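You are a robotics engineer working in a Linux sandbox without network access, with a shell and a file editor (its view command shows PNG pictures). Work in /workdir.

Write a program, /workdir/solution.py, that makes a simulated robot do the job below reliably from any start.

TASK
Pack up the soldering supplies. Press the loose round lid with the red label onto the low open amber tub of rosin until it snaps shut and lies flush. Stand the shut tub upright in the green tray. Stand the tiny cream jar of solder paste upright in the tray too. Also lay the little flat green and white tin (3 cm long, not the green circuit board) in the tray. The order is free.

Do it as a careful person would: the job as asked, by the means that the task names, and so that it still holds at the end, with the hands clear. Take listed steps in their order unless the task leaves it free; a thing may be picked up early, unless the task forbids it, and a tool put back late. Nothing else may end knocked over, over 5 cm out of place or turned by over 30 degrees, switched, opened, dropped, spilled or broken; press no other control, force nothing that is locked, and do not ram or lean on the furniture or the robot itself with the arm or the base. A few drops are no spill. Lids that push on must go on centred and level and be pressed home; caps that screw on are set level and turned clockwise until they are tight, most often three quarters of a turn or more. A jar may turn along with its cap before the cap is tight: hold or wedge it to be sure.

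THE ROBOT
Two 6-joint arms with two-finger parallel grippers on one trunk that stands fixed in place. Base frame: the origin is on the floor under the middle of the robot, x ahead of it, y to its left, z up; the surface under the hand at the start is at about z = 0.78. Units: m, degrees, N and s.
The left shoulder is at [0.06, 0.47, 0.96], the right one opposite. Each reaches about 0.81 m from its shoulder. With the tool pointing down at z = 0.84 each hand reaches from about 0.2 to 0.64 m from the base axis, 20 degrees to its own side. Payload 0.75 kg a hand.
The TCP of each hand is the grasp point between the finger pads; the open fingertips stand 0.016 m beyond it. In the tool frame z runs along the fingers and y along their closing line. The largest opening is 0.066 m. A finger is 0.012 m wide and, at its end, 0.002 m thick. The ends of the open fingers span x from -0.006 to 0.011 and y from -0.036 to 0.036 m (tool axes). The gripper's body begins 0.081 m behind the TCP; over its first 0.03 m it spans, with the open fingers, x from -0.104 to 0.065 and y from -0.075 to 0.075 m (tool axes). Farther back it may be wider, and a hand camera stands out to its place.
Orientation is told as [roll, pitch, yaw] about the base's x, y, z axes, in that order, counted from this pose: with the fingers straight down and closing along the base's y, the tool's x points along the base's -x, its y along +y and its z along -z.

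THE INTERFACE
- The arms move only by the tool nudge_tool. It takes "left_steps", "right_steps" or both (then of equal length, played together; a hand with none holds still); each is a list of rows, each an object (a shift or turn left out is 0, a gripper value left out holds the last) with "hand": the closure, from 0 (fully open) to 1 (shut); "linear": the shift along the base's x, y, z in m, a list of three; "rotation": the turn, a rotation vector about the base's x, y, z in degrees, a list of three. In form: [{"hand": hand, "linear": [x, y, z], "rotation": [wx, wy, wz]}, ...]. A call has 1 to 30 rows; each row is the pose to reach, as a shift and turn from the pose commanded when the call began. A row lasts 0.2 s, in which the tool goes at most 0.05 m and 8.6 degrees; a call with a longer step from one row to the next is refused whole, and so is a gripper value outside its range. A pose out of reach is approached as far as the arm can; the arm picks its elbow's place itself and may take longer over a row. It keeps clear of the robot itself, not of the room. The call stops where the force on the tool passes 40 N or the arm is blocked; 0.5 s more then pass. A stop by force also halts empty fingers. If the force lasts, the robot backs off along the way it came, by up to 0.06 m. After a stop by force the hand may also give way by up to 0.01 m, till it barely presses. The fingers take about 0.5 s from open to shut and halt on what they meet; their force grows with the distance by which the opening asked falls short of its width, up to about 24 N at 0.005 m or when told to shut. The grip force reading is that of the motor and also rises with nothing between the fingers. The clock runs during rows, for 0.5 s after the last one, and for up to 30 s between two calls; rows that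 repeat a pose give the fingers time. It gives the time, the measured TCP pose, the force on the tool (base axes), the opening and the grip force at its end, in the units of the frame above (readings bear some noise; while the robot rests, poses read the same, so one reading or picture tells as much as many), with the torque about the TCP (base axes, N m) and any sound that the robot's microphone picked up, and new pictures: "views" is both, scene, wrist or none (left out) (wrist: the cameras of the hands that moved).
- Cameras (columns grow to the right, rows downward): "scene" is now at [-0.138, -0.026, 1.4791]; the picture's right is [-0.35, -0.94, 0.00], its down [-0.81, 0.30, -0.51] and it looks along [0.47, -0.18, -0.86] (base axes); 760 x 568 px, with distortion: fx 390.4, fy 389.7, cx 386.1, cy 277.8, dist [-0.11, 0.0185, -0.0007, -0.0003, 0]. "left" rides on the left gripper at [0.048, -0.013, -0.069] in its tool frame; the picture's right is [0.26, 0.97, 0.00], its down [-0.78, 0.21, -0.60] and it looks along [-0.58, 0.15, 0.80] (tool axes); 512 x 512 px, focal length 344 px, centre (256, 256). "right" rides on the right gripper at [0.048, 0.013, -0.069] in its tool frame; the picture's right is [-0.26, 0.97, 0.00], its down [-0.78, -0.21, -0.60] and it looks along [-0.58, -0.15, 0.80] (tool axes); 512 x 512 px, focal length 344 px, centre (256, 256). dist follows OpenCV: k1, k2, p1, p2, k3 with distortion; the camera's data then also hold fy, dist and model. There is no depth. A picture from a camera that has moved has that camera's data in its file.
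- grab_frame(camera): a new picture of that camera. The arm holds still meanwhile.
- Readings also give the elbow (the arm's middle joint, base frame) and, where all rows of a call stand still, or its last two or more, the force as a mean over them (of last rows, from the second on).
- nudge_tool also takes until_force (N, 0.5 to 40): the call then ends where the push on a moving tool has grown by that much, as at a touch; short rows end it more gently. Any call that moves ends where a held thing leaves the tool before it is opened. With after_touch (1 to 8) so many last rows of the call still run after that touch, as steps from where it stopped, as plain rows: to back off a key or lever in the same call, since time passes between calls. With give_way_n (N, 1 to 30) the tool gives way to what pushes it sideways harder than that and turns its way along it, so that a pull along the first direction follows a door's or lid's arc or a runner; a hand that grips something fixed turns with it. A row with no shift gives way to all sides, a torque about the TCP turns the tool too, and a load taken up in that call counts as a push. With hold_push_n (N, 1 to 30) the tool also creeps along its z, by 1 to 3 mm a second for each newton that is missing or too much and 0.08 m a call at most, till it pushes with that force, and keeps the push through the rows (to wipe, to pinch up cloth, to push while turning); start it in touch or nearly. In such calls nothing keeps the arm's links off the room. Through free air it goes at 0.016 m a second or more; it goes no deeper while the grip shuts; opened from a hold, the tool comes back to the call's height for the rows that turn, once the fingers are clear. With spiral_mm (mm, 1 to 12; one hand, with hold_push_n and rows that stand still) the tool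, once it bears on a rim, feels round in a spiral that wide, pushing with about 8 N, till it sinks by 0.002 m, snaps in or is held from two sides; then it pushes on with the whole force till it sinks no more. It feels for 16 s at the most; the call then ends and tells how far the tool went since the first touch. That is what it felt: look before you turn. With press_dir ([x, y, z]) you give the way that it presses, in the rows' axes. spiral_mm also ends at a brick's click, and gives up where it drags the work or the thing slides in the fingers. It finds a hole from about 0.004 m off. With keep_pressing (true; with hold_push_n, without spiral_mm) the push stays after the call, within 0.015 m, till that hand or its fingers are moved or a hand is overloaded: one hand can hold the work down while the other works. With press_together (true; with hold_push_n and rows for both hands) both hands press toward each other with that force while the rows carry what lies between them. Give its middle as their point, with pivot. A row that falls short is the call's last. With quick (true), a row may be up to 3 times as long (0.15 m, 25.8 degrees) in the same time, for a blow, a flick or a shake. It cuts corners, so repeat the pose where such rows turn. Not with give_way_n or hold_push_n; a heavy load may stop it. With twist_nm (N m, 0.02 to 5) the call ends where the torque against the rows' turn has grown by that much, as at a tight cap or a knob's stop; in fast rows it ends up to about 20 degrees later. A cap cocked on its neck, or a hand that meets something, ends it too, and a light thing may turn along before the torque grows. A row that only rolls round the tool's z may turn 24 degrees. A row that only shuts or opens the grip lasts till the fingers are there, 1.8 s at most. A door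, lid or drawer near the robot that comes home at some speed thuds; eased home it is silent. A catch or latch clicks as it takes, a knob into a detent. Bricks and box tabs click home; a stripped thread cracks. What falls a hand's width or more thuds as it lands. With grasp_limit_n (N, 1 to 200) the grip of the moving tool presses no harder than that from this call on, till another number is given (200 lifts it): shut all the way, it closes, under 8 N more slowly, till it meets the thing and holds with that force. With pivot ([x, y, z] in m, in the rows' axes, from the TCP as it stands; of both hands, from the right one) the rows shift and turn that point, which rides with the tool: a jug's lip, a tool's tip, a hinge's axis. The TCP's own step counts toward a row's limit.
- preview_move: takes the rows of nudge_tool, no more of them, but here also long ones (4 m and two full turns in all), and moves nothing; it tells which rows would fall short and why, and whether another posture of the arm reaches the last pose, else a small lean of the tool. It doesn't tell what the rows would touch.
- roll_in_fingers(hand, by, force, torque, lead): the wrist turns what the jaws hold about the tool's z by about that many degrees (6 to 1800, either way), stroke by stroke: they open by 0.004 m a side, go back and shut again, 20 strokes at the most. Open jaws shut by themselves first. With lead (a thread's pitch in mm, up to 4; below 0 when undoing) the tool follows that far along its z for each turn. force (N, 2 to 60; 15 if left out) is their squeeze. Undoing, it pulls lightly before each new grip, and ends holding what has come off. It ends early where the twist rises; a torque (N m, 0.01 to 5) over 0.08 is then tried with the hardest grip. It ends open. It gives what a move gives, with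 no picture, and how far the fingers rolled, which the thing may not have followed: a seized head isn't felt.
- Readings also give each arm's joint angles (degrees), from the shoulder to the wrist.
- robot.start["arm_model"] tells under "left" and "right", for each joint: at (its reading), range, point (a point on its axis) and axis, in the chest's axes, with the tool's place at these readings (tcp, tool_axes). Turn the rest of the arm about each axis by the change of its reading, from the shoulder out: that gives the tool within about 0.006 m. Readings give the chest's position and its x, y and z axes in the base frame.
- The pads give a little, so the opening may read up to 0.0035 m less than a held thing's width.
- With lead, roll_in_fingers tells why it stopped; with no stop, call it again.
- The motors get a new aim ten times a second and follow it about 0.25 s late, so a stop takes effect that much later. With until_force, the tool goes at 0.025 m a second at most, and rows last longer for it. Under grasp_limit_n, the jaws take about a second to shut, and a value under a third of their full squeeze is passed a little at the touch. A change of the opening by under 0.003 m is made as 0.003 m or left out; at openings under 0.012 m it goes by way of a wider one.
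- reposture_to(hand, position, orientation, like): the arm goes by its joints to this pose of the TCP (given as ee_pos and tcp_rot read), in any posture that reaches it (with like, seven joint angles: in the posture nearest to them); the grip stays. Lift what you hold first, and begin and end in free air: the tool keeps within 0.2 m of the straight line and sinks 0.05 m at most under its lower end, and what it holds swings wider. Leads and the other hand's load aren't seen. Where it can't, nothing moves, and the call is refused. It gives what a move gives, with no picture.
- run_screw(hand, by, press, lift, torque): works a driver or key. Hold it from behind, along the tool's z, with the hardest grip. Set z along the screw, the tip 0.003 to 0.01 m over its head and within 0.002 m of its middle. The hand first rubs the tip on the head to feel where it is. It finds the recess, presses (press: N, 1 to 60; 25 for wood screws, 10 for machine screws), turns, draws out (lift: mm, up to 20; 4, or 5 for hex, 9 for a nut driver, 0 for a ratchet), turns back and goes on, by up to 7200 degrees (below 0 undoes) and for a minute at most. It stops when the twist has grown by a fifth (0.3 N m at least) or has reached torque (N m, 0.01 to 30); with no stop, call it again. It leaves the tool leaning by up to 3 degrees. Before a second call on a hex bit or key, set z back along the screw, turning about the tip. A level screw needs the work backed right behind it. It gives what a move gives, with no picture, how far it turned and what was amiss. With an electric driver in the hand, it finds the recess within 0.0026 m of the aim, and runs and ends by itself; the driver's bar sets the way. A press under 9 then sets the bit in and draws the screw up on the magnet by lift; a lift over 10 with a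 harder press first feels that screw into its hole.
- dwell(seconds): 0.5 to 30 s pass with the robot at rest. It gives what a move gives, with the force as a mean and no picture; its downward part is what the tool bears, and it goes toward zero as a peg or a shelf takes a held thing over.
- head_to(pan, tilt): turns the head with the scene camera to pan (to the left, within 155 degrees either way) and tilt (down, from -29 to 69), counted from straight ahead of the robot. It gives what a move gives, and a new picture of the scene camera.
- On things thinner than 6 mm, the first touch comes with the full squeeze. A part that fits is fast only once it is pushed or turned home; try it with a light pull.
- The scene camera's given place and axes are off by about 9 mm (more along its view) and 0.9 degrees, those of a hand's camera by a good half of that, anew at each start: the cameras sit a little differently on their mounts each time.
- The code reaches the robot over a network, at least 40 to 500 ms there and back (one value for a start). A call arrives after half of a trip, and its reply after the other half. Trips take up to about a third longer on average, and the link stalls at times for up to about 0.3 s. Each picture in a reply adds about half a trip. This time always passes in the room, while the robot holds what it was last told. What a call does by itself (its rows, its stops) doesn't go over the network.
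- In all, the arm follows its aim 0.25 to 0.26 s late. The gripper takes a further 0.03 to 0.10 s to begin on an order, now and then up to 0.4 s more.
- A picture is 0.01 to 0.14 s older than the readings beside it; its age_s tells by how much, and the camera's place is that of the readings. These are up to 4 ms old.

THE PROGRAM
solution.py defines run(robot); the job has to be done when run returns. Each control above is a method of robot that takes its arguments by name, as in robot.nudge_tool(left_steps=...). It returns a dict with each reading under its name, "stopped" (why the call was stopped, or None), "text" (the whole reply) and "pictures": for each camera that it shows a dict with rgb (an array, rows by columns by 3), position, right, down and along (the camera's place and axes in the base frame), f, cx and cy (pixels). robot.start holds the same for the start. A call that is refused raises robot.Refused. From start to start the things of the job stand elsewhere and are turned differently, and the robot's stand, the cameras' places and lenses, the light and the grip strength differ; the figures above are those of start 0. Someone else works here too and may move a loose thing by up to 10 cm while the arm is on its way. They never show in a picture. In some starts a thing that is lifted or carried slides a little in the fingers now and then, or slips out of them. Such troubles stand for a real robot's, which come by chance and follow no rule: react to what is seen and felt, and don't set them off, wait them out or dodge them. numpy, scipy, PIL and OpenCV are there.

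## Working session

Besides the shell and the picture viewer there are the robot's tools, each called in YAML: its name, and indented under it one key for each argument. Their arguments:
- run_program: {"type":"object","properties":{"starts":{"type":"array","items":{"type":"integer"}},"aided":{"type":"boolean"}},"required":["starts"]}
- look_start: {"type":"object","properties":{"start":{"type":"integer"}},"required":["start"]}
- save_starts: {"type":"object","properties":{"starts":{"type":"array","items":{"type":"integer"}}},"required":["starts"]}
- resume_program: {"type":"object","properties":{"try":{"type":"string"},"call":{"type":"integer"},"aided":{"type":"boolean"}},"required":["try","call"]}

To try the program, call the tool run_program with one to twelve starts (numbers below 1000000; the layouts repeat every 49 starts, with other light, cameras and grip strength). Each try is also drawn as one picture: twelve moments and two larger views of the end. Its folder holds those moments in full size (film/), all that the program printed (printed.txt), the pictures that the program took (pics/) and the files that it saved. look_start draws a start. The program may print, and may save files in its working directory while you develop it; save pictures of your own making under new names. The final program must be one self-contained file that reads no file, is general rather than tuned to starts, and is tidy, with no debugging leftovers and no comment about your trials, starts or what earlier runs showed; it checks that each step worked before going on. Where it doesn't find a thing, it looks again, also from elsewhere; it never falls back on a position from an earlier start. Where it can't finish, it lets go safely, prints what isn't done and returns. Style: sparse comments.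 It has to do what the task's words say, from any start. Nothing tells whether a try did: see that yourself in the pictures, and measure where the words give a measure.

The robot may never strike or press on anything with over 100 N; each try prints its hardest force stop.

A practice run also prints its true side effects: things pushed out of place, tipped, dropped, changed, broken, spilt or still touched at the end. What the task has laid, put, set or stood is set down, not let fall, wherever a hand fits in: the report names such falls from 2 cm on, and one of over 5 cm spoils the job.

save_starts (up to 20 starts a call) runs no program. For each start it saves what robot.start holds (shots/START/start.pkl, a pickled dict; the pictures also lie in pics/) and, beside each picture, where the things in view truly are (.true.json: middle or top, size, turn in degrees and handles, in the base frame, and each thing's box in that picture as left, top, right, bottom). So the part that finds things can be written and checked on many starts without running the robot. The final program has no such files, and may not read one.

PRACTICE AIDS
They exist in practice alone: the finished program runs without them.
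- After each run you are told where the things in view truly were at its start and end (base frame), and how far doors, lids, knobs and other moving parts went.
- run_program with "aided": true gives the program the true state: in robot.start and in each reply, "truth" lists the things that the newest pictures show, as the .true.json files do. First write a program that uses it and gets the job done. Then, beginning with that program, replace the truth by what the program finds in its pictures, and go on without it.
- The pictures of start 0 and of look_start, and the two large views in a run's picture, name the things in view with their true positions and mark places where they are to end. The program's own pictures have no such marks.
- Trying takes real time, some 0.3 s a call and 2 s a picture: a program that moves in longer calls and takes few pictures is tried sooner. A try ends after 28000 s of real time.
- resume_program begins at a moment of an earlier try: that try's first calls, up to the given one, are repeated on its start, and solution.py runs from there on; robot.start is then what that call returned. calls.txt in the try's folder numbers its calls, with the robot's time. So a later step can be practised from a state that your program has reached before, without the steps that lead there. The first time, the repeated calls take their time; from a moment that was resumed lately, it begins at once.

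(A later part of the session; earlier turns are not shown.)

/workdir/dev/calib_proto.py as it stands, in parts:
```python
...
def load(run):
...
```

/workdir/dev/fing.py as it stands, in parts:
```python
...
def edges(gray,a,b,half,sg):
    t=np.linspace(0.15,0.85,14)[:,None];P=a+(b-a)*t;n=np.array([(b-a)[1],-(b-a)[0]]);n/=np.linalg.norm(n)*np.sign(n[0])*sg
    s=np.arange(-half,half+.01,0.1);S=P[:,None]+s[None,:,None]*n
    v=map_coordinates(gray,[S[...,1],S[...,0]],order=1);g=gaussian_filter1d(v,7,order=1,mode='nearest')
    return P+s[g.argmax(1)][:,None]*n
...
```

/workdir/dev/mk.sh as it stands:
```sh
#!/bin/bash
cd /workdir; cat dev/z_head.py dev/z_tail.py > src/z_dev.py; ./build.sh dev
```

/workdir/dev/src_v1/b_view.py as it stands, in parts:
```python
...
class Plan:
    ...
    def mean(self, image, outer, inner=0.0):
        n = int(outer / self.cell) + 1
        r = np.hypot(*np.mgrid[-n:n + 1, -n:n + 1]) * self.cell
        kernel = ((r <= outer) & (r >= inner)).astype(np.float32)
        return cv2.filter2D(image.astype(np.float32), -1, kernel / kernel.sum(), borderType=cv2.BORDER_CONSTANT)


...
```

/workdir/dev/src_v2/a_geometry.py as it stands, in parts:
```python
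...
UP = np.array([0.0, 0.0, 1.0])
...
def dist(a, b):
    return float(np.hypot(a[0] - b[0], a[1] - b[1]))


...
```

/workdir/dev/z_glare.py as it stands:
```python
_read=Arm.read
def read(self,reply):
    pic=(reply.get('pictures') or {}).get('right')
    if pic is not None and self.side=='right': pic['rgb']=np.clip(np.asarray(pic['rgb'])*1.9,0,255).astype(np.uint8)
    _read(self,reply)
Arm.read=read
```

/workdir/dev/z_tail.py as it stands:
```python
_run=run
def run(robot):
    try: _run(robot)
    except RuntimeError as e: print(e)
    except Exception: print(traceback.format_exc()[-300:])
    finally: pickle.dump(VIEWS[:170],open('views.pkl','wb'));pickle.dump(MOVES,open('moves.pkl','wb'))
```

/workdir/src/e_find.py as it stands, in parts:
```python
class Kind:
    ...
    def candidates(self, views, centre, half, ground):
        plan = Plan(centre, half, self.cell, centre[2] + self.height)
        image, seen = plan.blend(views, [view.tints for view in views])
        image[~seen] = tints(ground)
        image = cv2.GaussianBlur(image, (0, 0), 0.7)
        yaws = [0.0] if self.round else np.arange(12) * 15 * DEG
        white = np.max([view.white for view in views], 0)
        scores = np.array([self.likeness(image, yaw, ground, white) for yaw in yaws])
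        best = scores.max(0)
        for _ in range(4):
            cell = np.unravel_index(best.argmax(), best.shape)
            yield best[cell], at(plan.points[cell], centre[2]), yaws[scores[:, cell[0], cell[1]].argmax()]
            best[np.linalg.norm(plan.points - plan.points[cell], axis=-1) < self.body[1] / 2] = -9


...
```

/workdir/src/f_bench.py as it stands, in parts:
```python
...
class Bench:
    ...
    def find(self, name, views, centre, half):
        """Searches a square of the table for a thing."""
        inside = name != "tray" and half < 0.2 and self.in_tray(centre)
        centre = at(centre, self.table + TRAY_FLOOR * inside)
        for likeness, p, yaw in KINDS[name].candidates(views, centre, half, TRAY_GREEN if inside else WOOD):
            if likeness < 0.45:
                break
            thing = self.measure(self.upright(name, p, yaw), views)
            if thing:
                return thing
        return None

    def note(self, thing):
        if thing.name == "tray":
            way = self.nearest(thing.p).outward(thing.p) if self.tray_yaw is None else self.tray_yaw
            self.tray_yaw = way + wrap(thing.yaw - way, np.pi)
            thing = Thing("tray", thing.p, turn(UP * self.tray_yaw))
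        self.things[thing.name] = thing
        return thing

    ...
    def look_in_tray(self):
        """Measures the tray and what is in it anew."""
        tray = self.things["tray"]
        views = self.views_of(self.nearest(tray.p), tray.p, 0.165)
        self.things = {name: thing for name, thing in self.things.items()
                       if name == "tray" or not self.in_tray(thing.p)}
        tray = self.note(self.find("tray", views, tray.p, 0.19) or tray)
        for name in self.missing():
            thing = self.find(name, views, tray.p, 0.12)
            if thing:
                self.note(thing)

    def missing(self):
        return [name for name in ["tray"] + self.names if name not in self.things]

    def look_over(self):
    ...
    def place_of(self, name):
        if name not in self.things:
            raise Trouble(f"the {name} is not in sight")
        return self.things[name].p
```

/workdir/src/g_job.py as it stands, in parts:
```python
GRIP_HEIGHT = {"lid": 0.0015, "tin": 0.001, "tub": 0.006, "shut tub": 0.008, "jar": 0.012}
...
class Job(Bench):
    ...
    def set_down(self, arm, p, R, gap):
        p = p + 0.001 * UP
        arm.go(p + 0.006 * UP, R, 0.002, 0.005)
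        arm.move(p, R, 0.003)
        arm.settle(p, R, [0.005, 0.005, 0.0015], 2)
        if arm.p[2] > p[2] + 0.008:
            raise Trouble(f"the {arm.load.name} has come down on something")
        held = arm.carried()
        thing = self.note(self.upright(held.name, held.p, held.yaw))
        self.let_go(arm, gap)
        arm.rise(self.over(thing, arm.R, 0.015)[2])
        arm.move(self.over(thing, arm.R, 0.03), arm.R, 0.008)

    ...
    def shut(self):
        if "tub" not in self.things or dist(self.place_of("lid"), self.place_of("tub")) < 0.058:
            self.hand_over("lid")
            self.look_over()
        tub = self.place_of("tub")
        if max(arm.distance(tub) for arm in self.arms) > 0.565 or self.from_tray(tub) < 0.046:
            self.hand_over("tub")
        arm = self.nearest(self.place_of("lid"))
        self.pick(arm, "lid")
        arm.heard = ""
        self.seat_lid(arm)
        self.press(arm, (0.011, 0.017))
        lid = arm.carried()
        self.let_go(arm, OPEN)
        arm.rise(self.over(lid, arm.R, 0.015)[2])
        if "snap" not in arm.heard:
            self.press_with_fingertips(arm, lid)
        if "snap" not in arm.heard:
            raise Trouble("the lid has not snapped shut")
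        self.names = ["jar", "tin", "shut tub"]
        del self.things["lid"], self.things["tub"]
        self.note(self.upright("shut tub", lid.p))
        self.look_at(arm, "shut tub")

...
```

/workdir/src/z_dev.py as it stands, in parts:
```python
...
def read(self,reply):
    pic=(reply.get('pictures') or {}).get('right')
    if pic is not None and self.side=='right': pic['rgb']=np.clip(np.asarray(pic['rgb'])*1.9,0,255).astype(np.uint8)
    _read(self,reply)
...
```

```bash
cd /workdir && grep -B3 -E "find\(jar.*0.34\) -> <jar \[ ?6" runs/037*/trace.txt | grep -E "cand|find" | cut -c1-200; grep -E "find\(jar.*0.34\)" runs/037*/trace.txt | cut -c1-200 | head -20; sed -n '/pack(tin)/,/look_in_tray/p' runs/037_start228/trace.txt | sed -n '/grip /,$p' | cut -c1-150
```

```text
runs/037_start228/trace.txt-  [78] cand (0.5412,[ 629.  100.  780.],0)
runs/037_start228/trace.txt: [78] find(jar, (view22,view23,view24,view25,view26,view27), [420. -40.], 0.34) -> <jar [ 626.4  100.7  780. ] yaw 0 lean 0.0>
runs/037_start228/trace.txt-  [131] cand (0.547,[ 628.  101.  780.],0)
runs/037_start228/trace.txt: [131] find(jar, (view45,view46,view47,view48,view49,view50), [420. -40.], 0.34) -> <jar [ 631.   100.9  780. ] yaw -0 lean 0.0>
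runs/037_start4/trace.txt- [220] find(tray, (view56,view57,view58,view59,view60,view61), [420. -40.], 0.34) -> <tray [ 414.6 -219.5  780. ] yaw 87 lean 0.0>
runs/037_start4/trace.txt-  [220] cand (0.5347,[ 639.  150.  780.],0)
runs/037_start4/trace.txt: [220] find(jar, (view56,view57,view58,view59,view60,view61), [420. -40.], 0.34) -> <jar [ 616.5  155.1  798.4] yaw 2 lean 20.2>
runs/037_start18/trace.txt: [44] find(jar, (view14,view15,view16,view17,view18,view19), [420. -40.], 0.34) -> <jar [ 298.6   12.2  781.3] yaw 0 lean 0.0>
runs/037_start18/trace.txt: [208] find(jar, (view40,view41,view42,view43,view44,view45), [420. -40.], 0.34) -> None
runs/037_start18/trace.txt: [231] find(jar, (view49,view50,view51,view52,view53,view54), [420. -40.], 0.34) -> None
runs/037_start18/trace.txt: [254] find(jar, (view58,view59,view60,view61,view62,view63), [420. -40.], 0.34) -> None
runs/037_start18/trace.txt: [277] find(jar, (view67,view68,view69,view70,view71,view72), [420. -40.], 0.34) -> None
runs/037_start18/trace.txt: [300] find(jar, (view76,view77,view78,view79,view80,view81), [420. -40.], 0.34) -> None
runs/037_start18/trace.txt: [323] find(jar, (view85,view86,view87,view88,view89,view90), [420. -40.], 0.34) -> None
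runs/037_start18/trace.txt: [346] find(jar, (view94,view95,view96,view97,view98,view99), [420. -40.], 0.34) -> None
runs/037_start18/trace.txt: [369] find(jar, (view103,view104,view105,view106,view107,view108), [420. -40.], 0.34) -> None
runs/037_start18/trace.txt: [392] find(jar, (view112,view113,view114,view115,view116,view117), [420. -40.], 0.34) -> None
runs/037_start18/trace.txt: [415] find(jar, (view121,view122,view123,view124,view125,view126), [420. -40.], 0.34) -> None
runs/037_start18/trace.txt: [438] find(jar, (view130,view131,view132,view133,view134,view135), [420. -40.], 0.34) -> None
runs/037_start18/trace.txt: [461] find(jar, (view139,view140,view141,view142,view143,view144), [420. -40.], 0.34) -> None
runs/037_start228/trace.txt: [44] find(jar, (view14,view15,view16,view17,view18,view19), [420. -40.], 0.34) -> None
runs/037_start228/trace.txt: [78] find(jar, (view22,view23,view24,view25,view26,view27), [420. -40.], 0.34) -> <jar [ 626.4  100.7  780. ] yaw 0 lean 0.0>
runs/037_start228/trace.txt: [97] find(jar, (view37,view38,view39,view40,view41,view42), [420. -40.], 0.34) -> None
runs/037_start228/trace.txt: [131] find(jar, (view45,view46,view47,view48,view49,view50), [420. -40.], 0.34) -> <jar [ 631.   100.9  780. ] yaw -0 lean 0.0>
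runs/037_start228/trace.txt: [150] find(jar, (view60,view61,view62,view63,view64,view65), [420. -40.], 0.34) -> <jar [252.4 -89.9 780. ] yaw 0 lean 0.0>
runs/037_start4/trace.txt: [44] find(jar, (view14,view15,view16,view17,view18,view19), [420. -40.], 0.34) -> None
runs/037_start4/trace.txt: [78] find(jar, (view22,view23,view24,view25,view26,view27), [420. -40.], 0.34) -> <jar [251.4 -37.8 780. ] yaw -0 lean 0.0>
  [186] grip 0.0203 [332.8 -61.1 795.9]
 [186] place_for() -> ([ 327.  -260.   799.9],R(h11,t0),0.0323)
 [186] ferry(right, [ 327.  -260.   799.9], R(h11,t0))
  [187] move([332.8 -61.1 842.9], R(h41,t0), 0.005) None n=1  err [ 3.2  1.2  0.8] F [-2. -3. -9.]
  [188] settle([332.8 -61.1 842.9], R(h41,t0), 0.003) True n=1  err [ 0.9 -0.7  0.7] F [ 8. 10. -3.]
  [189] move([ 327.  -260.   842.9], R(h11,t0), 0.012) None n=1  err [-1.8  0.8  3.6] F [ 6.  5. -6.]
  [190] settle([ 327.  -260.   842.9], R(h11,t0), 0.003) True n=1  err [-0.7 -1.1 -1.3] F [ 2.  3.  7.]
 [190] set_down(right, [ 327.  -260.   799.9], R(h11,t0), 0.0323)
  [191] move([ 327.  -260.   806.9], R(h11,t0), 0.005) None n=1  err [-2.5 -1.  -1.3] F [ 4.  1.  6.]
  [192] settle([ 327.  -260.   806.9], R(h11,t0), 0.002) True n=1  err [ 1.3  1.9  0.8] F [-8. -7. -2.]
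  [193] move([ 327.  -260.   800.9], R(h11,t0), 0.003) None n=1  err [-2.  -1.2 -0.8] F [  2.   3.  10.]
  [193] settle([ 327.  -260.   800.9], R(h11,t0), (0.005,0.005,0.0015), 2) True n=0  err [-2.  -1.2 -0.8] F [  2.   3.  10.]
  [194] set_gap(0.0323) None n=1  p [ 325.6 -262.1  800.1] gap 0.0316 F [  3.   1.  11.]
  [195] move([ 325.6 -262.1  820.5], R(h11,t0), 0.005) None n=1  err [ 2.9  1.7  3.2] F [ -2.  -1. -10.]
  [196] settle([ 325.6 -262.1  820.5], R(h11,t0), 0.003) True n=1  err [ 0.   0.2  1.1] F [ 8.  8.  0.]
  [197] move([ 325.3 -261.4  835.4], R(h11,t0), 0.008) None n=1  err [ 0.4 -0.4 -0.5] F [ -2.  -1. -11.]
 [197] look_in_tray()
```

```bash
cd /workdir && python3 - <<'EOF'
def rep(p,a,b):
    s=open(p).read();assert s.count(a)==1,(p,a,s.count(a));open(p,'w').write(s.replace(a,b))
rep('src/g_job.py','''        p = p + 0.001 * UP
''','''        # Fingertips that touch the tray would drag it along as they open.
        p = p + max(0.0, 0.0032 - GRIP_HEIGHT[arm.load.name]) * UP
''')
rep('src/e_find.py','centre[2] + self.height)','centre[2] + self.edges[..., 2].mean())')
rep('src/f_bench.py','if likeness < 0.45:','if likeness < (0.58 if name == "jar" and half > 0.2 else 0.45):')
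rep('src/f_bench.py','''            for name in self.missing():
                thing = self.find(name, self.overview, np.array([0.42, -0.04]), 0.34)
                if thing:
                    self.note(thing)
''','''            for views in (self.overview, self.overview[:len(poses)], self.overview[len(poses):]):
                self.find_missing(views, np.array([0.42, -0.04]), 0.34)
''')
rep('src/f_bench.py','''        for name in self.missing():
            thing = self.find(name, views, tray.p, 0.12)
            if thing:
                self.note(thing)

    def missing(self):
        return [name for name in ["tray"] + self.names if name not in self.things]
''','''        self.find_missing(views, tray.p, 0.12)

    def missing(self):
        return [name for name in ["tray"] + self.names if name not in self.things]

    def find_missing(self, views, centre, half):
        for name in self.missing():
            thing = self.find(name, views, centre, half)
            if thing:
                self.note(thing)
''')
rep('src/g_job.py','''        if "tub" not in self.things or dist(self.place_of("lid"), self.place_of("tub")) < 0.058:
''','''        lid = self.place_of("lid")
        if "tub" not in self.things or dist(lid, self.place_of("tub")) < 0.058 or lid[2] > self.table + 0.012:
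''')
EOF
cat dev/z_head.py dev/z_tail.py dev/z_glare.py > src/z_dev.py; ./build.sh dev
```

```text
(no output)
```

run_program:
  starts: [18,228]
  aided: true

```text
start 18: the program ran to its end; ended at 573 s after 240 calls; force stops 0; side effects: none; picture: runs/038_start18/film.png
truly, at the start (base frame, m): rosin tub middle [0.396, -0.035, 0.791], turned 58.0 degrees; solder wick tin middle [0.456, 0.113, 0.783], turned 52.0 degrees; finished tray top [0.461, -0.157, 0.784], turned 86.0 degrees; solder paste jar middle [0.3, 0.01, 0.795], turned -90.0 degrees; lid middle [0.3, 0.01, 0.807], turned -90.0 degrees; lid middle [0.33, 0.15, 0.784], turned -90.0 degrees; tray for finished repairs middle [0.461, -0.157, 0.793], turned 86.0 degrees; soldering iron middle [0.565, 0.126, 0.811], turned 0.0 degrees; speaker board middle [0.525, 0.0, 0.781], turned -90.0 degrees; iron rest middle [0.565, 0.135, 0.8], turned -90.0 degrees; brass wool middle [0.675, 0.1, 0.794]; brass wool pot middle [0.675, 0.1, 0.795], turned -90.0 degrees; yellow cloth middle [0.711, -0.234, 0.783], its own corners [[0.63, -0.162, 0.787], [0.64, -0.309, 0.783], [0.787, -0.304, 0.784], [0.774, -0.16, 0.783]], 100% lying open; iron cord middle [0.552, 0.398, 0.786]; screw dish middle [0.695, 0.2, 0.787], turned -90.0 degrees; spare battery middle [0.722, -0.075, 0.782], turned 94.0 degrees
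truly, at the end (base frame, m): rosin tub middle [0.506, -0.159, 0.795], turned 59.0 degrees; solder wick tin middle [0.447, -0.153, 0.787], turned 23.0 degrees; finished tray top [0.461, -0.157, 0.784], turned 86.0 degrees; solder paste jar middle [0.4, -0.152, 0.799], turned -135.0 degrees; iron cord middle [0.552, 0.398, 0.786]; lid middle [0.4, -0.152, 0.811], turned -135.0 degrees; tray for finished repairs middle [0.461, -0.157, 0.793], turned 86.0 degrees; lid middle [0.506, -0.159, 0.804], turned -116.0 degrees; station heat knob middle [0.649, 0.414, 0.807], turned to -120.0 degrees (shut -120.0, open 120.0); SIM adapter middle [0.632, 0.423, 0.781], turned 4.0 degrees; plastic card middle [0.665, 0.457, 0.78], turned -178.0 degrees; soldering iron middle [0.565, 0.126, 0.811], turned 0.0 degrees; soldering station middle [0.688, 0.394, 0.805], turned -148.0 degrees; sticker film middle [0.678, 0.504, 0.781], turned -166.0 degrees; iron rest middle [0.565, 0.135, 0.8], turned -90.0 degrees; SIM adapter middle [0.696, 0.546, 0.78], turned -147.0 degrees
truly, parts that move: station heat knob turns from -120 (shut) to 120 (open) degrees: -120 at the start, -120 to -120 on the way, -120 at the end
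Trying again: the jar is not where it was.

start 228: the program ran to its end; ended at 466 s after 218 calls; force stops 0; side effects: none; picture: runs/038_start228/film.png
truly, at the start (base frame, m): rosin tub middle [0.368, 0.009, 0.791], turned -117.0 degrees; solder wick tin middle [0.327, -0.064, 0.783], turned -139.0 degrees; finished tray top [0.337, -0.268, 0.784], turned 69.0 degrees; solder paste jar middle [0.25, -0.09, 0.795], turned -90.0 degrees; lid middle [0.25, -0.09, 0.807], turned -90.0 degrees; lid middle [0.28, 0.05, 0.784], turned -90.0 degrees; soldering iron middle [0.515, 0.026, 0.811], turned 0.0 degrees; speaker board middle [0.475, -0.1, 0.781], turned -90.0 degrees; iron rest middle [0.515, 0.035, 0.8], turned -90.0 degrees; tray for finished repairs middle [0.337, -0.268, 0.793], turned 69.0 degrees; brass wool middle [0.625, 0.0, 0.794]; yellow cloth middle [0.661, -0.334, 0.783], its own corners [[0.58, -0.262, 0.787], [0.59, -0.409, 0.783], [0.737, -0.404, 0.784], [0.724, -0.261, 0.783]], 100% lying open; brass wool pot middle [0.625, 0.0, 0.795], turned -90.0 degrees; screw dish middle [0.645, 0.1, 0.787], turned -90.0 degrees; iron cord middle [0.502, 0.298, 0.786]
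truly, at the end (base frame, m): rosin tub middle [0.38, -0.285, 0.795], turned -176.0 degrees; solder wick tin middle [0.32, -0.261, 0.787], turned -170.0 degrees; finished tray top [0.337, -0.268, 0.784], turned 69.0 degrees; solder paste jar middle [0.278, -0.246, 0.799], turned -149.0 degrees; lid middle [0.38, -0.285, 0.804], turned -143.0 degrees; lid middle [0.278, -0.246, 0.811], turned -149.0 degrees; tray for finished repairs middle [0.337, -0.268, 0.793], turned 69.0 degrees; iron cord middle [0.502, 0.298, 0.786]; station heat knob middle [0.599, 0.314, 0.807], turned to -120.0 degrees (shut -120.0, open 120.0); SIM adapter middle [0.582, 0.323, 0.781], turned 4.0 degrees; plastic card middle [0.616, 0.356, 0.78], turned -178.0 degrees; sticker film middle [0.628, 0.404, 0.781], turned -166.0 degrees; SIM adapter middle [0.646, 0.446, 0.78], turned -147.0 degrees; soldering station middle [0.638, 0.294, 0.805], turned -148.0 degrees; yellow cloth middle [0.661, -0.334, 0.783], its own corners [[0.58, -0.262, 0.787], [0.59, -0.409, 0.783], [0.737, -0.404, 0.784], [0.724, -0.261, 0.783]], 100% lying open; connector strip middle [0.669, 0.411, 0.781], turned -165.0 degrees
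truly, parts that move: station heat knob turns from -120 (shut) to 120 (open) degrees: -120 at the start, -120 to -120 on the way, -120 at the end; station power switch turns from -10 (shut) to 10 (open) degrees: -10 at the start, -10 to -10 on the way, -10 at the end
```

```bash
cd /workdir; grep -B9 -m1 "TROUBLE" runs/038_start18/trace.txt | cut -c1-190; dev/mk.sh; tail -3 solution.py; grep -c "1\.9" solution.py
```

```text
  [52] set_gap(0.047) None n=1  p [299.5 -13.7 897.6] gap 0.0469 F [ 4.  8. -3.]
  [53] move([ 297.1   22.6  880.2], R(h84,t0)) None n=1  err [-1.5  1.5 -3.6] F [-11. -21.  -0.]
  [54] move([ 297.1   22.6  852.2], R(h84,t0), 0.008) None n=1  err [-2.5  0.8 -1.1] F [ 1.  3.  6.]
  [54] settle([ 297.1   22.6  852.2], R(h84,t0), 0.003) True n=0  err [-2.5  0.8 -1.1] F [ 1.  3.  6.]
  [55] measure(<jar [ 296.8   19.4  786. ] yaw 0 lean 19.5>, (view23)) -> None
   [55] cand (0.6307,[ 296.8    9.4  781.3],0)
   [55] measure(<jar [ 296.8    9.4  781.3] yaw 0 lean 0.0>, (view23)) -> None
   [55] cand (0.348,[ 287.8   80.4  781.3],0)
  [55] find(jar, (view23), [ 296.8   19.4  786. ], 0.12) -> None
 [55] pick(right, jar) TROUBLE the jar is not where it was
    except RuntimeError as e: print(e)
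    except Exception: print(traceback.format_exc()[-300:])
    finally: pickle.dump(VIEWS[:170],open('views.pkl','wb'));pickle.dump(MOVES,open('moves.pkl','wb'))
0
```

run_program:
  starts: [22,25,26,27,28,30]

```text
start 22: the program ran to its end; ended at 493 s after 214 calls; force stops 0; side effects: none; picture: runs/039_start22/film.png
truly, at the start (base frame, m): rosin tub middle [0.435, -0.03, 0.791], turned -87.0 degrees; solder wick tin middle [0.422, -0.145, 0.783], turned -89.0 degrees; finished tray top [0.462, -0.268, 0.784], turned 95.0 degrees; solder paste jar middle [0.3, -0.09, 0.795], turned -90.0 degrees; lid middle [0.33, 0.05, 0.784], turned -90.0 degrees; lid middle [0.3, -0.09, 0.807], turned -90.0 degrees; soldering iron middle [0.565, 0.026, 0.811], turned 0.0 degrees; speaker board middle [0.525, -0.1, 0.781], turned -90.0 degrees; tray for finished repairs middle [0.462, -0.268, 0.793], turned 95.0 degrees; iron rest middle [0.565, 0.035, 0.8], turned -90.0 degrees; brass wool middle [0.675, 0.0, 0.794]; brass wool pot middle [0.675, 0.0, 0.795], turned -90.0 degrees; yellow cloth middle [0.711, -0.334, 0.783], its own corners [[0.63, -0.262, 0.787], [0.64, -0.409, 0.783], [0.787, -0.404, 0.784], [0.774, -0.261, 0.783]], 100% lying open; screw dish middle [0.695, 0.1, 0.787], turned -90.0 degrees; iron cord middle [0.552, 0.298, 0.786]; new speaker middle [0.725, -0.115, 0.782], turned -90.0 degrees
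truly, at the end (base frame, m): rosin tub middle [0.506, -0.266, 0.795], turned -89.0 degrees; solder wick tin middle [0.443, -0.271, 0.787], turned -157.0 degrees; finished tray top [0.462, -0.268, 0.784], turned 95.0 degrees; solder paste jar middle [0.401, -0.274, 0.799], turned -119.0 degrees; lid middle [0.401, -0.274, 0.811], turned -119.0 degrees; tray for finished repairs middle [0.462, -0.268, 0.793], turned 95.0 degrees; lid middle [0.506, -0.266, 0.804], turned -113.0 degrees; iron cord middle [0.552, 0.298, 0.786]; station heat knob middle [0.649, 0.314, 0.807], turned to -120.0 degrees (shut -120.0, open 120.0); SIM adapter middle [0.632, 0.323, 0.781], turned 4.0 degrees; plastic card middle [0.666, 0.356, 0.78], turned -178.0 degrees; sticker film middle [0.678, 0.403, 0.781], turned -166.0 degrees; speaker board middle [0.525, -0.1, 0.781], turned -90.0 degrees; yellow cloth middle [0.711, -0.334, 0.783], its own corners [[0.63, -0.262, 0.787], [0.64, -0.409, 0.783], [0.787, -0.404, 0.784], [0.774, -0.261, 0.783]], 100% lying open; soldering station middle [0.688, 0.294, 0.805], turned -148.0 degrees
truly, parts that move: station heat knob turns from -120 (shut) to 120 (open) degrees: -120 at the start, -120 to -120 on the way, -120 at the end; station power switch turns from -10 (shut) to 10 (open) degrees: -10 at the start, -10 to -10 on the way, -10 at the end
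Trying again: the tin is not where it was.

start 25: the program ran to its end; ended at 471 s after 204 calls; force stops 0; side effects: none; picture: runs/039_start25/film.png
truly, at the start (base frame, m): rosin tub middle [0.501, 0.118, 0.791], turned -25.0 degrees; solder wick tin middle [0.422, 0.065, 0.783], turned 119.0 degrees; finished tray top [0.376, -0.128, 0.784], turned 58.0 degrees; solder paste jar middle [0.35, 0.01, 0.795], turned -90.0 degrees; tray for finished repairs middle [0.376, -0.128, 0.793], turned 58.0 degrees; lid middle [0.35, 0.01, 0.807], turned -90.0 degrees; earphone bud middle [0.646, 0.922, 1.078], turned -91.0 degrees; speaker board middle [0.575, 0.0, 0.781], turned -90.0 degrees; lid middle [0.38, 0.15, 0.784], turned -90.0 degrees; earphone end middle [0.657, 0.926, 1.161], turned 74.0 degrees; earphone middle [0.65, 0.925, 1.192]; USB cable middle [0.671, 0.932, 1.118]; USB cable middle [0.689, 0.938, 1.101]; USB cable end middle [0.681, 0.932, 1.163], turned -7.0 degrees; USB cable plug middle [0.668, 0.928, 0.898], turned -92.0 degrees; USB cable middle [0.712, 0.934, 1.096]
truly, at the end (base frame, m): rosin tub middle [0.412, -0.147, 0.795], turned -68.0 degrees; solder wick tin middle [0.361, -0.117, 0.787], turned 89.0 degrees; finished tray top [0.376, -0.128, 0.784], turned 58.0 degrees; solder paste jar middle [0.322, -0.095, 0.799], turned -29.0 degrees; lid middle [0.412, -0.147, 0.804], turned -131.0 degrees; iron cord middle [0.602, 0.398, 0.786]; tray for finished repairs middle [0.376, -0.128, 0.793], turned 58.0 degrees; lid middle [0.322, -0.095, 0.811], turned -29.0 degrees; soldering iron middle [0.615, 0.126, 0.811], turned 0.0 degrees; plastic card middle [0.716, 0.456, 0.78], turned -178.0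 degrees
truly, parts that move: station heat knob turns from -120 (shut) to 120 (open) degrees: -120 at the start, -120 to -120 on the way, -120 at the end; top drawer slides from 0 (shut) to 273 (open) mm: 0 at the start, 0 to 0 on the way, 0 at the end

start 26: the program ran to its end; ended at 492 s after 247 calls; force stops 1, the hardest at 40 N; side effects: none; picture: runs/039_start26/film.png
truly, at the start (base frame, m): rosin tub middle [0.394, 0.109, 0.791], turned 150.0 degrees; solder wick tin middle [0.368, -0.012, 0.783], turned -176.0 degrees; finished tray top [0.358, -0.123, 0.784], turned -99.0 degrees; solder paste jar middle [0.25, 0.01, 0.795], turned -90.0 degrees; tray for finished repairs middle [0.358, -0.123, 0.793], turned -99.0 degrees; lid middle [0.28, 0.15, 0.784], turned -90.0 degrees; lid middle [0.25, 0.01, 0.807], turned -90.0 degrees; soldering iron middle [0.515, 0.126, 0.811], turned 0.0 degrees; speaker board middle [0.475, 0.0, 0.781], turned -90.0 degrees; iron rest middle [0.515, 0.135, 0.8], turned -90.0 degrees; yellow cloth middle [0.661, -0.234, 0.783], its own corners [[0.58, -0.162, 0.787], [0.59, -0.309, 0.783], [0.737, -0.304, 0.784], [0.724, -0.161, 0.783]], 100% lying open; brass wool middle [0.625, 0.1, 0.794]; brass wool pot middle [0.625, 0.1, 0.795], turned -90.0 degrees; spare battery middle [0.672, -0.075, 0.782], turned 94.0 degrees; screw dish middle [0.645, 0.2, 0.787], turned -90.0 degrees; iron cord middle [0.502, 0.398, 0.786]
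truly, at the end (base frame, m): rosin tub middle [0.398, -0.129, 0.795], turned 116.0 degrees; solder wick tin middle [0.34, -0.12, 0.787], turned 95.0 degrees; finished tray top [0.359, -0.123, 0.784], turned -99.0 degrees; solder paste jar middle [0.299, -0.115, 0.799], turned -150.0 degrees; iron cord middle [0.502, 0.398, 0.786]; station heat knob middle [0.599, 0.414, 0.807], turned to -120.0 degrees (shut -120.0, open 120.0); lid middle [0.398, -0.129, 0.804], turned -116.0 degrees; lid middle [0.299, -0.115, 0.811], turned -150.0 degrees; tray for finished repairs middle [0.359, -0.123, 0.793], turned -99.0 degrees; plastic card middle [0.616, 0.456, 0.78], turned -178.0 degrees; soldering station middle [0.638, 0.394, 0.805], turned -148.0 degrees; sticker film middle [0.628, 0.504, 0.781], turned -166.0 degrees; soldering iron middle [0.515, 0.126, 0.811], turned 0.0 degrees; iron rest middle [0.515, 0.135, 0.8], turned -90.0 degrees; connector strip middle [0.67, 0.511, 0.781], turned -165.0 degrees; lid middle [0.701, 0.444, 0.805], turned -90.0 degrees
truly, parts that move: station heat knob turns from -120 (shut) to 120 (open) degrees: -120 at the start, -120 to -120 on the way, -120 at the end; station power switch turns from -10 (shut) to 10 (open) degrees: -10 at the start, -10 to -10 on the way, -10 at the end
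Trying again: the shut tub has come down on something.

start 27: the program ran to its end; ended at 464 s after 214 calls; force stops 0; side effects: none; picture: runs/039_start27/film.png
truly, at the start (base frame, m): rosin tub middle [0.382, -0.019, 0.791], turned 154.0 degrees; solder wick tin middle [0.412, 0.066, 0.783], turned -138.0 degrees; finished tray top [0.405, -0.207, 0.784], turned -171.0 degrees; solder paste jar middle [0.3, -0.04, 0.795], turned -90.0 degrees; lid middle [0.33, 0.1, 0.784], turned -90.0 degrees; lid middle [0.3, -0.04, 0.807], turned -90.0 degrees; soldering iron middle [0.565, 0.076, 0.811], turned 0.0 degrees; tray for finished repairs middle [0.405, -0.207, 0.793], turned -171.0 degrees; speaker board middle [0.525, -0.05, 0.781], turned -90.0 degrees; iron rest middle [0.565, 0.085, 0.8], turned -90.0 degrees; brass wool middle [0.675, 0.05, 0.794]; brass wool pot middle [0.675, 0.05, 0.795], turned -90.0 degrees; iron cord middle [0.552, 0.348, 0.786]; screw dish middle [0.695, 0.15, 0.787], turned -90.0 degrees
truly, at the end (base frame, m): rosin tub middle [0.398, -0.166, 0.795], turned 140.0 degrees; solder wick tin middle [0.409, -0.223, 0.787], turned -108.0 degrees; finished tray top [0.405, -0.207, 0.784], turned -170.0 degrees; solder paste jar middle [0.415, -0.268, 0.799], turned -59.0 degrees; lid middle [0.415, -0.268, 0.811], turned -59.0 degrees; tray for finished repairs middle [0.405, -0.207, 0.793], turned -170.0 degrees; iron cord middle [0.552, 0.348, 0.786]; lid middle [0.398, -0.166, 0.804], turned -113.0 degrees; station heat knob middle [0.649, 0.364, 0.807], turned to -120.0 degrees (shut -120.0, open 120.0); SIM adapter middle [0.632, 0.373, 0.781], turned 4.0 degrees; plastic card middle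 [0.666, 0.406, 0.78], turned -178.0 degrees; sticker film middle [0.678, 0.453, 0.781], turned -166.0 degrees; soldering station middle [0.688, 0.344, 0.805], turned -148.0 degrees; SIM adapter middle [0.696, 0.496, 0.78], turned -147.0 degrees; soldering iron middle [0.565, 0.076, 0.811], turned 0.0 degrees
truly, parts that move: station heat knob turns from -120 (shut) to 120 (open) degrees: -120 at the start, -120 to -120 on the way, -120 at the end; station power switch turns from -10 (shut) to 10 (open) degrees: -10 at the start, -10 to -10 on the way, -10 at the end
Trying again: the tub is not where it was.

start 28: the program ran to its end; ended at 442 s after 202 calls; force stops 0; side effects: none; picture: runs/039_start28/film.png
truly, at the start (base frame, m): rosin tub middle [0.457, 0.106, 0.791], turned -86.0 degrees; solder wick tin middle [0.405, 0.041, 0.783], turned 47.0 degrees; finished tray top [0.416, -0.142, 0.784], turned 162.0 degrees; solder paste jar middle [0.3, 0.01, 0.795], turned -90.0 degrees; lid middle [0.3, 0.01, 0.807], turned -90.0 degrees; lid middle [0.33, 0.15, 0.784], turned -90.0 degrees; tray for finished repairs middle [0.416, -0.142, 0.793], turned 162.0 degrees; soldering iron middle [0.565, 0.126, 0.811], turned 0.0 degrees; iron rest middle [0.565, 0.135, 0.8], turned -90.0 degrees; speaker board middle [0.525, 0.0, 0.781], turned -90.0 degrees; iron cord middle [0.552, 0.398, 0.786]
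truly, at the end (base frame, m): rosin tub middle [0.429, -0.103, 0.795], turned -144.0 degrees; solder wick tin middle [0.412, -0.159, 0.787], turned 47.0 degrees; finished tray top [0.416, -0.142, 0.784], turned 162.0 degrees; solder paste jar middle [0.396, -0.203, 0.799], turned -90.0 degrees; lid middle [0.396, -0.203, 0.811], turned -90.0 degrees; iron cord middle [0.552, 0.398, 0.786]; tray for finished repairs middle [0.416, -0.142, 0.793], turned 162.0 degrees; station heat knob middle [0.649, 0.414, 0.807], turned to -120.0 degrees (shut -120.0, open 120.0); lid middle [0.429, -0.103, 0.804], turned -150.0 degrees; plastic card middle [0.666, 0.456, 0.78], turned -178.0 degrees; soldering iron middle [0.565, 0.126, 0.811], turned 0.0 degrees; soldering station middle [0.688, 0.394, 0.805], turned -148.0 degrees; sticker film middle [0.678, 0.503, 0.781], turned -166.0 degrees; iron rest middle [0.565, 0.135, 0.8], turned -90.0 degrees
truly, parts that move: top drawer slides from 0 (shut) to 273 (open) mm: 0 at the start, 0 to 0 on the way, 0 at the end; station heat knob turns from -120 (shut) to 120 (open) degrees: -120 at the start, -120 to -120 on the way, -120 at the end

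start 30: the program ran to its end; ended at 356 s after 174 calls; force stops 0; side effects: none; picture: runs/039_start30/film.png
truly, at the start (base frame, m): rosin tub middle [0.447, 0.019, 0.791], turned -139.0 degrees; solder wick tin middle [0.416, -0.077, 0.783], turned -98.0 degrees; finished tray top [0.473, -0.236, 0.784], turned 97.0 degrees; solder paste jar middle [0.3, -0.04, 0.795], turned -90.0 degrees; tray for finished repairs middle [0.473, -0.236, 0.793], turned 97.0 degrees; lid middle [0.33, 0.1, 0.784], turned -90.0 degrees; lid middle [0.3, -0.04, 0.807], turned -90.0 degrees; soldering iron middle [0.565, 0.076, 0.811], turned 0.0 degrees; iron rest middle [0.565, 0.085, 0.8], turned -90.0 degrees; speaker board middle [0.525, -0.05, 0.781], turned -90.0 degrees; yellow cloth middle [0.711, -0.284, 0.783], its own corners [[0.63, -0.212, 0.787], [0.64, -0.359, 0.783], [0.787, -0.354, 0.784], [0.774, -0.211, 0.783]], 100% lying open; brass wool middle [0.675, 0.05, 0.794]; spare battery middle [0.722, -0.125, 0.782], turned 94.0 degrees; brass wool pot middle [0.675, 0.05, 0.795], turned -90.0 degrees; iron cord middle [0.552, 0.348, 0.786]; screw dish middle [0.695, 0.15, 0.787], turned -90.0 degrees
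truly, at the end (base frame, m): rosin tub middle [0.513, -0.231, 0.795], turned -156.0 degrees; solder wick tin middle [0.454, -0.24, 0.787], turned -158.0 degrees; finished tray top [0.473, -0.236, 0.784], turned 97.0 degrees; solder paste jar middle [0.412, -0.245, 0.799], turned -134.0 degrees; lid middle [0.412, -0.245, 0.811], turned -134.0 degrees; tray for finished repairs middle [0.473, -0.236, 0.793], turned 97.0 degrees; iron cord middle [0.552, 0.348, 0.786]; lid middle [0.513, -0.231, 0.804], turned -100.0 degrees; station heat knob middle [0.649, 0.364, 0.807], turned to -120.0 degrees (shut -120.0, open 120.0); SIM adapter middle [0.632, 0.373, 0.781], turned 4.0 degrees; plastic card middle [0.666, 0.406, 0.78], turned -178.0 degrees; sticker film middle [0.678, 0.453, 0.781], turned -166.0 degrees; soldering station middle [0.688, 0.344, 0.805], turned -148.0 degrees; soldering iron middle [0.565, 0.076, 0.811], turned 0.0 degrees; connector strip middle [0.72, 0.461, 0.781], turned -165.0 degrees
truly, parts that move: station heat knob turns from -120 (shut) to 120 (open) degrees: -120 at the start, -120 to -120 on the way, -120 at the end; station power switch turns from -10 (shut) to 10 (open) degrees: -10 at the start, -10 to -10 on the way, -10 at the end; top drawer slides from 0 (shut) to 273 (open) mm: 0 at the start, 0 to 0 on the way, 0 at the end
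```

```bash
cd /workdir && grep -E -- "-> <.*lean ([1-9])" runs/039*/trace.txt | cut -c1-200 | head; echo; grep -B14 -A22 -m1 "TROUBLE" runs/039_start26/trace.txt | cut -c1-170; echo; grep -B8 -m1 "TROUBLE" runs/039_start27/trace.txt | cut -c1-170; grep "find(tub" runs/039_start27/trace.txt | cut -c1-170;  grep "find(tin" runs/039_start22/trace.txt | cut -c1-170
```

```text
  [173] move([282.8  -1.7 803.5], R(h65,t0), 0.003) None n=1  err [-0.2 -0.2  1.1] F [ 2.  4.  4.]
  [173] settle([282.8  -1.7 803.5], R(h65,t0), (0.0015,0.002,0.0025), 5) True n=0  err [-0.2 -0.2  1.1] F [ 2.  4.  4.]
  [174] grip 0.0622 [282.8  -1.9 804.4]
 [174] place_for() -> ([ 405.1 -131.4  808.3],R(h35,t0),0.066)
 [174] ferry(right, [ 405.1 -131.4  808.3], R(h35,t0))
  [175] move([282.8  -1.9 851.3], R(h65,t0), 0.005) None n=1  err [ 2.5 -0.8 -1.3] F [-1. -2. -9.]
  [175] settle([282.8  -1.9 851.3], R(h65,t0), 0.003) True n=0  err [ 2.5 -0.8 -1.3] F [-1. -2. -9.]
  [176] move([ 405.1 -131.4  851.3], R(h35,t0), 0.012) None n=1  err [-1.5  1.9  1.1] F [13. 15. -4.]
  [176] settle([ 405.1 -131.4  851.3], R(h35,t0), 0.003) True n=0  err [-1.5  1.9  1.1] F [13. 15. -4.]
 [176] set_down(right, [ 405.1 -131.4  808.3], R(h35,t0), 0.066)
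  [177] move([ 405.1 -131.4  814.3], R(h35,t0), 0.005) None n=1  err [ 0.3  1.3  7. ] F [  6.   7.  15.]
  [179] settle([ 405.1 -131.4  814.3], R(h35,t0), 0.002) False n=2  err [ 2.9  0.7  6.8] F [  2.   5.  25.]
  [180] move([ 405.1 -131.4  808.3], R(h35,t0), 0.003) None n=1  err [  4.    0.5  12.6] F [  0.   3.  31.]
  [181] settle([ 405.1 -131.4  808.3], R(h35,t0), (0.005,0.005,0.0015), 2) False n=1  err [  4.3   0.5  12.6] F [-11.  -9.  36.]
 [181] set_down(right, [ 405.1 -131.4  808.3], R(h35,t0), 0.066) TROUBLE the shut tub has come down on something
[181] pack(shut tub) TROUBLE the shut tub has come down on something
[181] free_hand(left)
 [182] set_gap(0.066) None n=1  p [  333.9   417.5  1011.4] gap 0.066 F [ 3. -0. -1.]
[182] free_hand(right)
 [182] place_for() -> ([ 279.1    2.2  804.4],R(h65,t2),0.066)
 [182] ferry(right, [ 279.1    2.2  804.4], R(h65,t2))
  [183] move([ 408.3 -128.6  852.3], R(h35,t2), 0.005) None n=1  err [ -9.7  -4.9 -29.2] F [ 2.  3. -8.]
  [185] settle([ 408.3 -128.6  852.3], R(h35,t2), 0.003) True n=2  err [ 1.6 -0.6 -0.1] F [-1. -1. -9.]
  [186] move([ 279.1    2.2  852.3], R(h65,t2), 0.012) None n=1  err [-1.5 -0.5 -0.8] F [ -8. -20.  -1.]
  [186] settle([ 279.1    2.2  852.3], R(h65,t2), 0.003) True n=0  err [-1.5 -0.5 -0.8] F [ -8. -20.  -1.]
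 [186] set_down(right, [ 279.1    2.2  804.4], R(h65,t2), 0.066)
  [187] move([ 279.1    2.2  810.4], R(h65,t2), 0.005) None n=1  err [ 1.5 -0.8  7.6] F [  5.  12.  17.]
  [188] settle([ 279.1    2.2  810.4], R(h65,t2), 0.002) False n=1  err [ 2.3 -0.9  7.8] F [ -4. -10.  17.]
  [189] move([ 279.1    2.2  804.4], R(h65,t2), 0.003) None n=1  err [ 3.6 -0.5 13.8] F [ 0. -0. 27.]
  [190] settle([ 279.1    2.2  804.4], R(h65,t2), (0.005,0.005,0.0015), 2) False n=1  err [ 3.8 -0.5 13.8] F [ -4. -11.  32.]
 [190] set_down(right, [ 279.1    2.2  804.4], R(h65,t2), 0.066) TROUBLE the shut tub has come down on something
 [191] move([ 281.2    5.4  813.2], R(h65,t3), 0.022) None n=1  err [ 0.6 -0.2  4.9] F [-4. -7. 36.]
  [192] !! stopped in row 1 (right hand): the force on the tool passed its limit at 40 N (the readings are from after the stop); the commanded pose is now the measured on
 [193] settle([ 281.2    5.4  813.2], R(h65,t3), (0.005,0.005,0.003)) False n=2  err [ 2.1 -0.2  5.1] F [  4.   9.  10.]
 [194] set_gap(0.066) None n=1  p [ 280.9    5.7  813.2] gap 0.066 F [ 2.  3.  6.]
 [195] move([ 280.9    5.7  860.3], R(h65,t3), 0.005) None n=1  err [ 0.8  0.3  0.1] F [-1. -2. -8.]
 [195] settle([ 280.9    5.7  860.3], R(h65,t3), 0.003) True n=0  err [ 0.8  0.3  0.1] F [-1. -2. -8.]

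   [119] grasp_for(right, <tub [383.4 -19.  779.6] yaw -0 lean 0.0>) -> (R(h54,t8),0.066)
   [120] set_gap(0.066) None n=1  p [379.7 -25.8 884. ] gap 0.0659 F [-10. -15.   0.]
   [121] move([379.5 -24.4 857.2], R(h54,t8)) None n=1  err [-2.5 -1.3 -2.9] F [-2. -1.  5.]
   [122] move([381.8 -21.2 829.2], R(h54,t8), 0.008) None n=1  err [ 0.9 -0.4  3.2] F [ -8. -11.   4.]
   [123] settle([381.8 -21.2 829.2], R(h54,t8), 0.003) True n=1  err [-0.5 -0.2 -0.9] F [ 5.  8.  3.]
   [124] measure(<tub [383.4 -19.  779.6] yaw -0 lean 0.0>, (view32)) -> None
    [124] cand (0.4194,[323.4 -23.  779.6],0)
   [124] find(tub, (view32), [383.4 -19.  779.6], 0.12) -> None
  [124] pick(right, tub) TROUBLE the tub is not where it was
 [44] find(tub, (view14,view15,view16,view17,view18,view19), [420. -40.], 0.34) -> <tub [383.8 -18.4 779.6] yaw -0 lean 0.0>
   [124] find(tub, (view32), [383.4 -19.  779.6], 0.12) -> None
 [142] find(tub, (view33,view34,view35,view36,view37,view38), [420. -40.], 0.34) -> <tub [321.  -30.4 779.6] yaw 0 lean 0.0>
 [44] find(tin, (view14,view15,view16,view17,view18,view19), [420. -40.], 0.34) -> <tin [ 417.6 -148.5  780.7] yaw 90 lean 0.0>
  [74] find(tin, (view25), [ 417.4 -148.6  780.7], 0.12) -> None
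 [92] find(tin, (view26,view27,view28,view29,view30,view31), [420. -40.], 0.34) -> <tin [ 346.1 -132.7  780.7] yaw 98 lean 0.0>
  [125] find(tin, (view36,view37), [ 456.3 -272.8  780.7], 0.12) -> <tin [ 436.5 -275.3  784.7] yaw 22 lean 0.0>
  [211] find(tin, (view48,view49), [ 455.9 -272.2  780.7], 0.12) -> <tin [ 436.6 -275.1  784.7] yaw 22 lean 0.0>
```

```bash
cd /workdir && ls runs/039_start26 runs/039_start26/film; sed -n 172,182p runs/039_start26/calls.txt | cut -c1-220; grep -n -E "grip|load " runs/039_start26/trace.txt | cut -c1-150; cat dev/z_drop.py | head -40
```

```text
runs/039_start26:
calls.txt
film
film.png
moves.pkl
pics
printed.txt
solution.py
trace.txt
views.pkl

runs/039_start26/film:
00_0s.png
01_25s.png
02_48s.png
03_83s.png
04_119s.png
05_147s.png
06_184s.png
07_224s.png
08_278s.png
09_344s.png
10_408s.png
11_492s.png
172 335.7 s nudge_tool
173 337.8 s nudge_tool
174 339.0 s nudge_tool
175 344.4 s nudge_tool
176 348.9 s nudge_tool
177 351.3 s nudge_tool
178 352.1 s nudge_tool
179 352.9 s nudge_tool
180 354.5 s nudge_tool
181 355.3 s nudge_tool
182 356.3 s nudge_tool
59:  [57] grip 0.0297 [ 253.8   12.1  807.5]
100:  [85] grip 0.028 [368.9 -13.3 797.2]
148:   [114] grip 0.0555 [ 399.5  102.9  801.1]
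182:  [140] grip 0.0602 [ 286.7  142.   798. ]
189:  [143] load [ 6.4 -0.  17.4] lean 1.3 <lid [267.4 -23.3 819.5] yaw -9 lean 0.5>
193:  [151] load [  6.4   0.   17.5] lean 1.3 <lid [279.9  -5.2 798.7] yaw -10 lean 0.4>
218:  [174] grip 0.0622 [282.8  -1.9 804.4]
305:  [229] grip 0.0622 [ 281.     9.5  804.7]
def tr(job,arm):
    arm.view(job.table);T=names(arm.reply.get('truth'))
    return {k:(np.round(np.array(t['centre'])*1000).astype(int).tolist(),t.get('tilt')) for k,t in T.items() if k in('jar','tin','lid','tub')}
PLAN=DROPS
_ferry=Job.ferry
def ferry(self,arm,p,R):
    name=arm.load.name;goal=p+R@arm.load.p
    if PLAN.get(name) and (name=='lid' and dist(goal,self.things['tub'].p)<0.04 or self.in_tray(goal)):
        off=PLAN[name].pop(0);start=arm.carried().p
        way=np.linspace(start,goal,400)
        d=self.things['tub'].outside(way) if name=='lid' else self.things['tray'].outside(way)
        k=np.argmax(d<off) if (d<off).any() else 399
        q=arm.p+(p-arm.p)*k/399;Q=turn(turn_of(R@arm.R.T)*k/399)@arm.R
        top=self.things['tub' if name=='lid' else 'tray'].top
        arm.rise(arm.p[2]+top+0.012-arm.carried().hull()[:,2].min())
        arm.go(at(q,arm.p[2]),Q,step=0.012)
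        arm.load=None;arm.set_gap(min(OPEN,arm.gap+0.006));arm.hold(4);arm.rise(self.table+0.1)
        print('DROP',name,off,tr(self,arm).get('tub' if name=='shut tub' else name))
        raise Trouble('dropped')
    return _ferry(self,arm,p,R)
Job.ferry=ferry
```

```bash
cd /workdir && cat > solution.py <<'EOF'
import cv2, numpy as np, pickle
def run(robot):
    r = robot.nudge_tool(right_steps=[{}], views="wrist")
    print(r["clock"], r["right_ee_pos"], r["right_tcp_rot"], r["right_finger_gap"], r["right_gripper_force"])
    for t in r.get("truth") or []:
        if t["name"] in ("rosin tub", "lid"): print(t["name"], t.get("centre"), t.get("tilt"))
    cv2.imwrite("held.png", np.asarray(r["pictures"]["right"]["rgb"])[..., ::-1])
    pickle.dump(dict(r["pictures"]["right"]), open("held.pkl", "wb"))
EOF
ls runs | tail -3
```

```text
039_start27
039_start28
039_start30
```

resume_program:
  try: "039_start26"
  call: 175
  aided: true

```text
start 26: the program ran to its end; ended at 345 s after 1 calls; force stops 0; side effects: flux tub/cap is still touched; picture: runs/040_start26/film.png
truly, at the start (base frame, m): rosin tub middle [0.394, 0.109, 0.791], turned 150.0 degrees; solder wick tin middle [0.368, -0.012, 0.783], turned -176.0 degrees; finished tray top [0.358, -0.123, 0.784], turned -99.0 degrees; solder paste jar middle [0.25, 0.01, 0.795], turned -90.0 degrees; tray for finished repairs middle [0.358, -0.123, 0.793], turned -99.0 degrees; lid middle [0.28, 0.15, 0.784], turned -90.0 degrees; lid middle [0.25, 0.01, 0.807], turned -90.0 degrees; soldering iron middle [0.515, 0.126, 0.811], turned 0.0 degrees; speaker board middle [0.475, 0.0, 0.781], turned -90.0 degrees; iron rest middle [0.515, 0.135, 0.8], turned -90.0 degrees;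 yellow cloth middle [0.661, -0.234, 0.783], its own corners [[0.58, -0.162, 0.787], [0.59, -0.309, 0.783], [0.737, -0.304, 0.784], [0.724, -0.161, 0.783]], 100% lying open; brass wool middle [0.625, 0.1, 0.794]; brass wool pot middle [0.625, 0.1, 0.795], turned -90.0 degrees; spare battery middle [0.672, -0.075, 0.782], turned 94.0 degrees; screw dish middle [0.645, 0.2, 0.787], turned -90.0 degrees; iron cord middle [0.502, 0.398, 0.786]
truly, at the end (base frame, m): rosin tub middle [0.281, -0.002, 0.824], turned 132.0 degrees; solder wick tin middle [0.339, -0.12, 0.787], turned 95.0 degrees; finished tray top [0.358, -0.123, 0.784], turned -99.0 degrees; solder paste jar middle [0.298, -0.115, 0.799], turned -150.0 degrees; lid middle [0.281, -0.002, 0.833], turned -102.0 degrees; lid middle [0.298, -0.115, 0.811], turned -150.0 degrees; tray for finished repairs middle [0.358, -0.123, 0.793], turned -99.0 degrees; speaker board middle [0.475, 0.0, 0.781], turned -90.0 degrees; soldering iron middle [0.515, 0.126, 0.811], turned 0.0 degrees; iron rest middle [0.515, 0.135, 0.8], turned -90.0 degrees; iron cord middle [0.502, 0.398, 0.786]; station heat knob middle [0.599, 0.414, 0.807], turned to -120.0 degrees (shut -120.0, open 120.0); brass wool middle [0.625, 0.1, 0.794]; brass wool pot middle [0.625, 0.1, 0.795], turned -90.0 degrees; plastic card middle [0.616, 0.456, 0.78], turned -178.0 degrees; soldering station middle [0.638, 0.394, 0.805], turned -148.0 degrees
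truly, parts that move: station heat knob turns from -120 (shut) to 120 (open) degrees: -120 at the start, -120 to -120 on the way, -120 at the end
345.2 [0.2815, 0.0065, 0.8511] [-4.3, -1.4, 68.5] 0.061 32.7
rosin tub [0.281, -0.002, 0.824] 1
lid [0.281, -0.002, 0.833] 1
lid [0.298, -0.115, 0.811] 0
```

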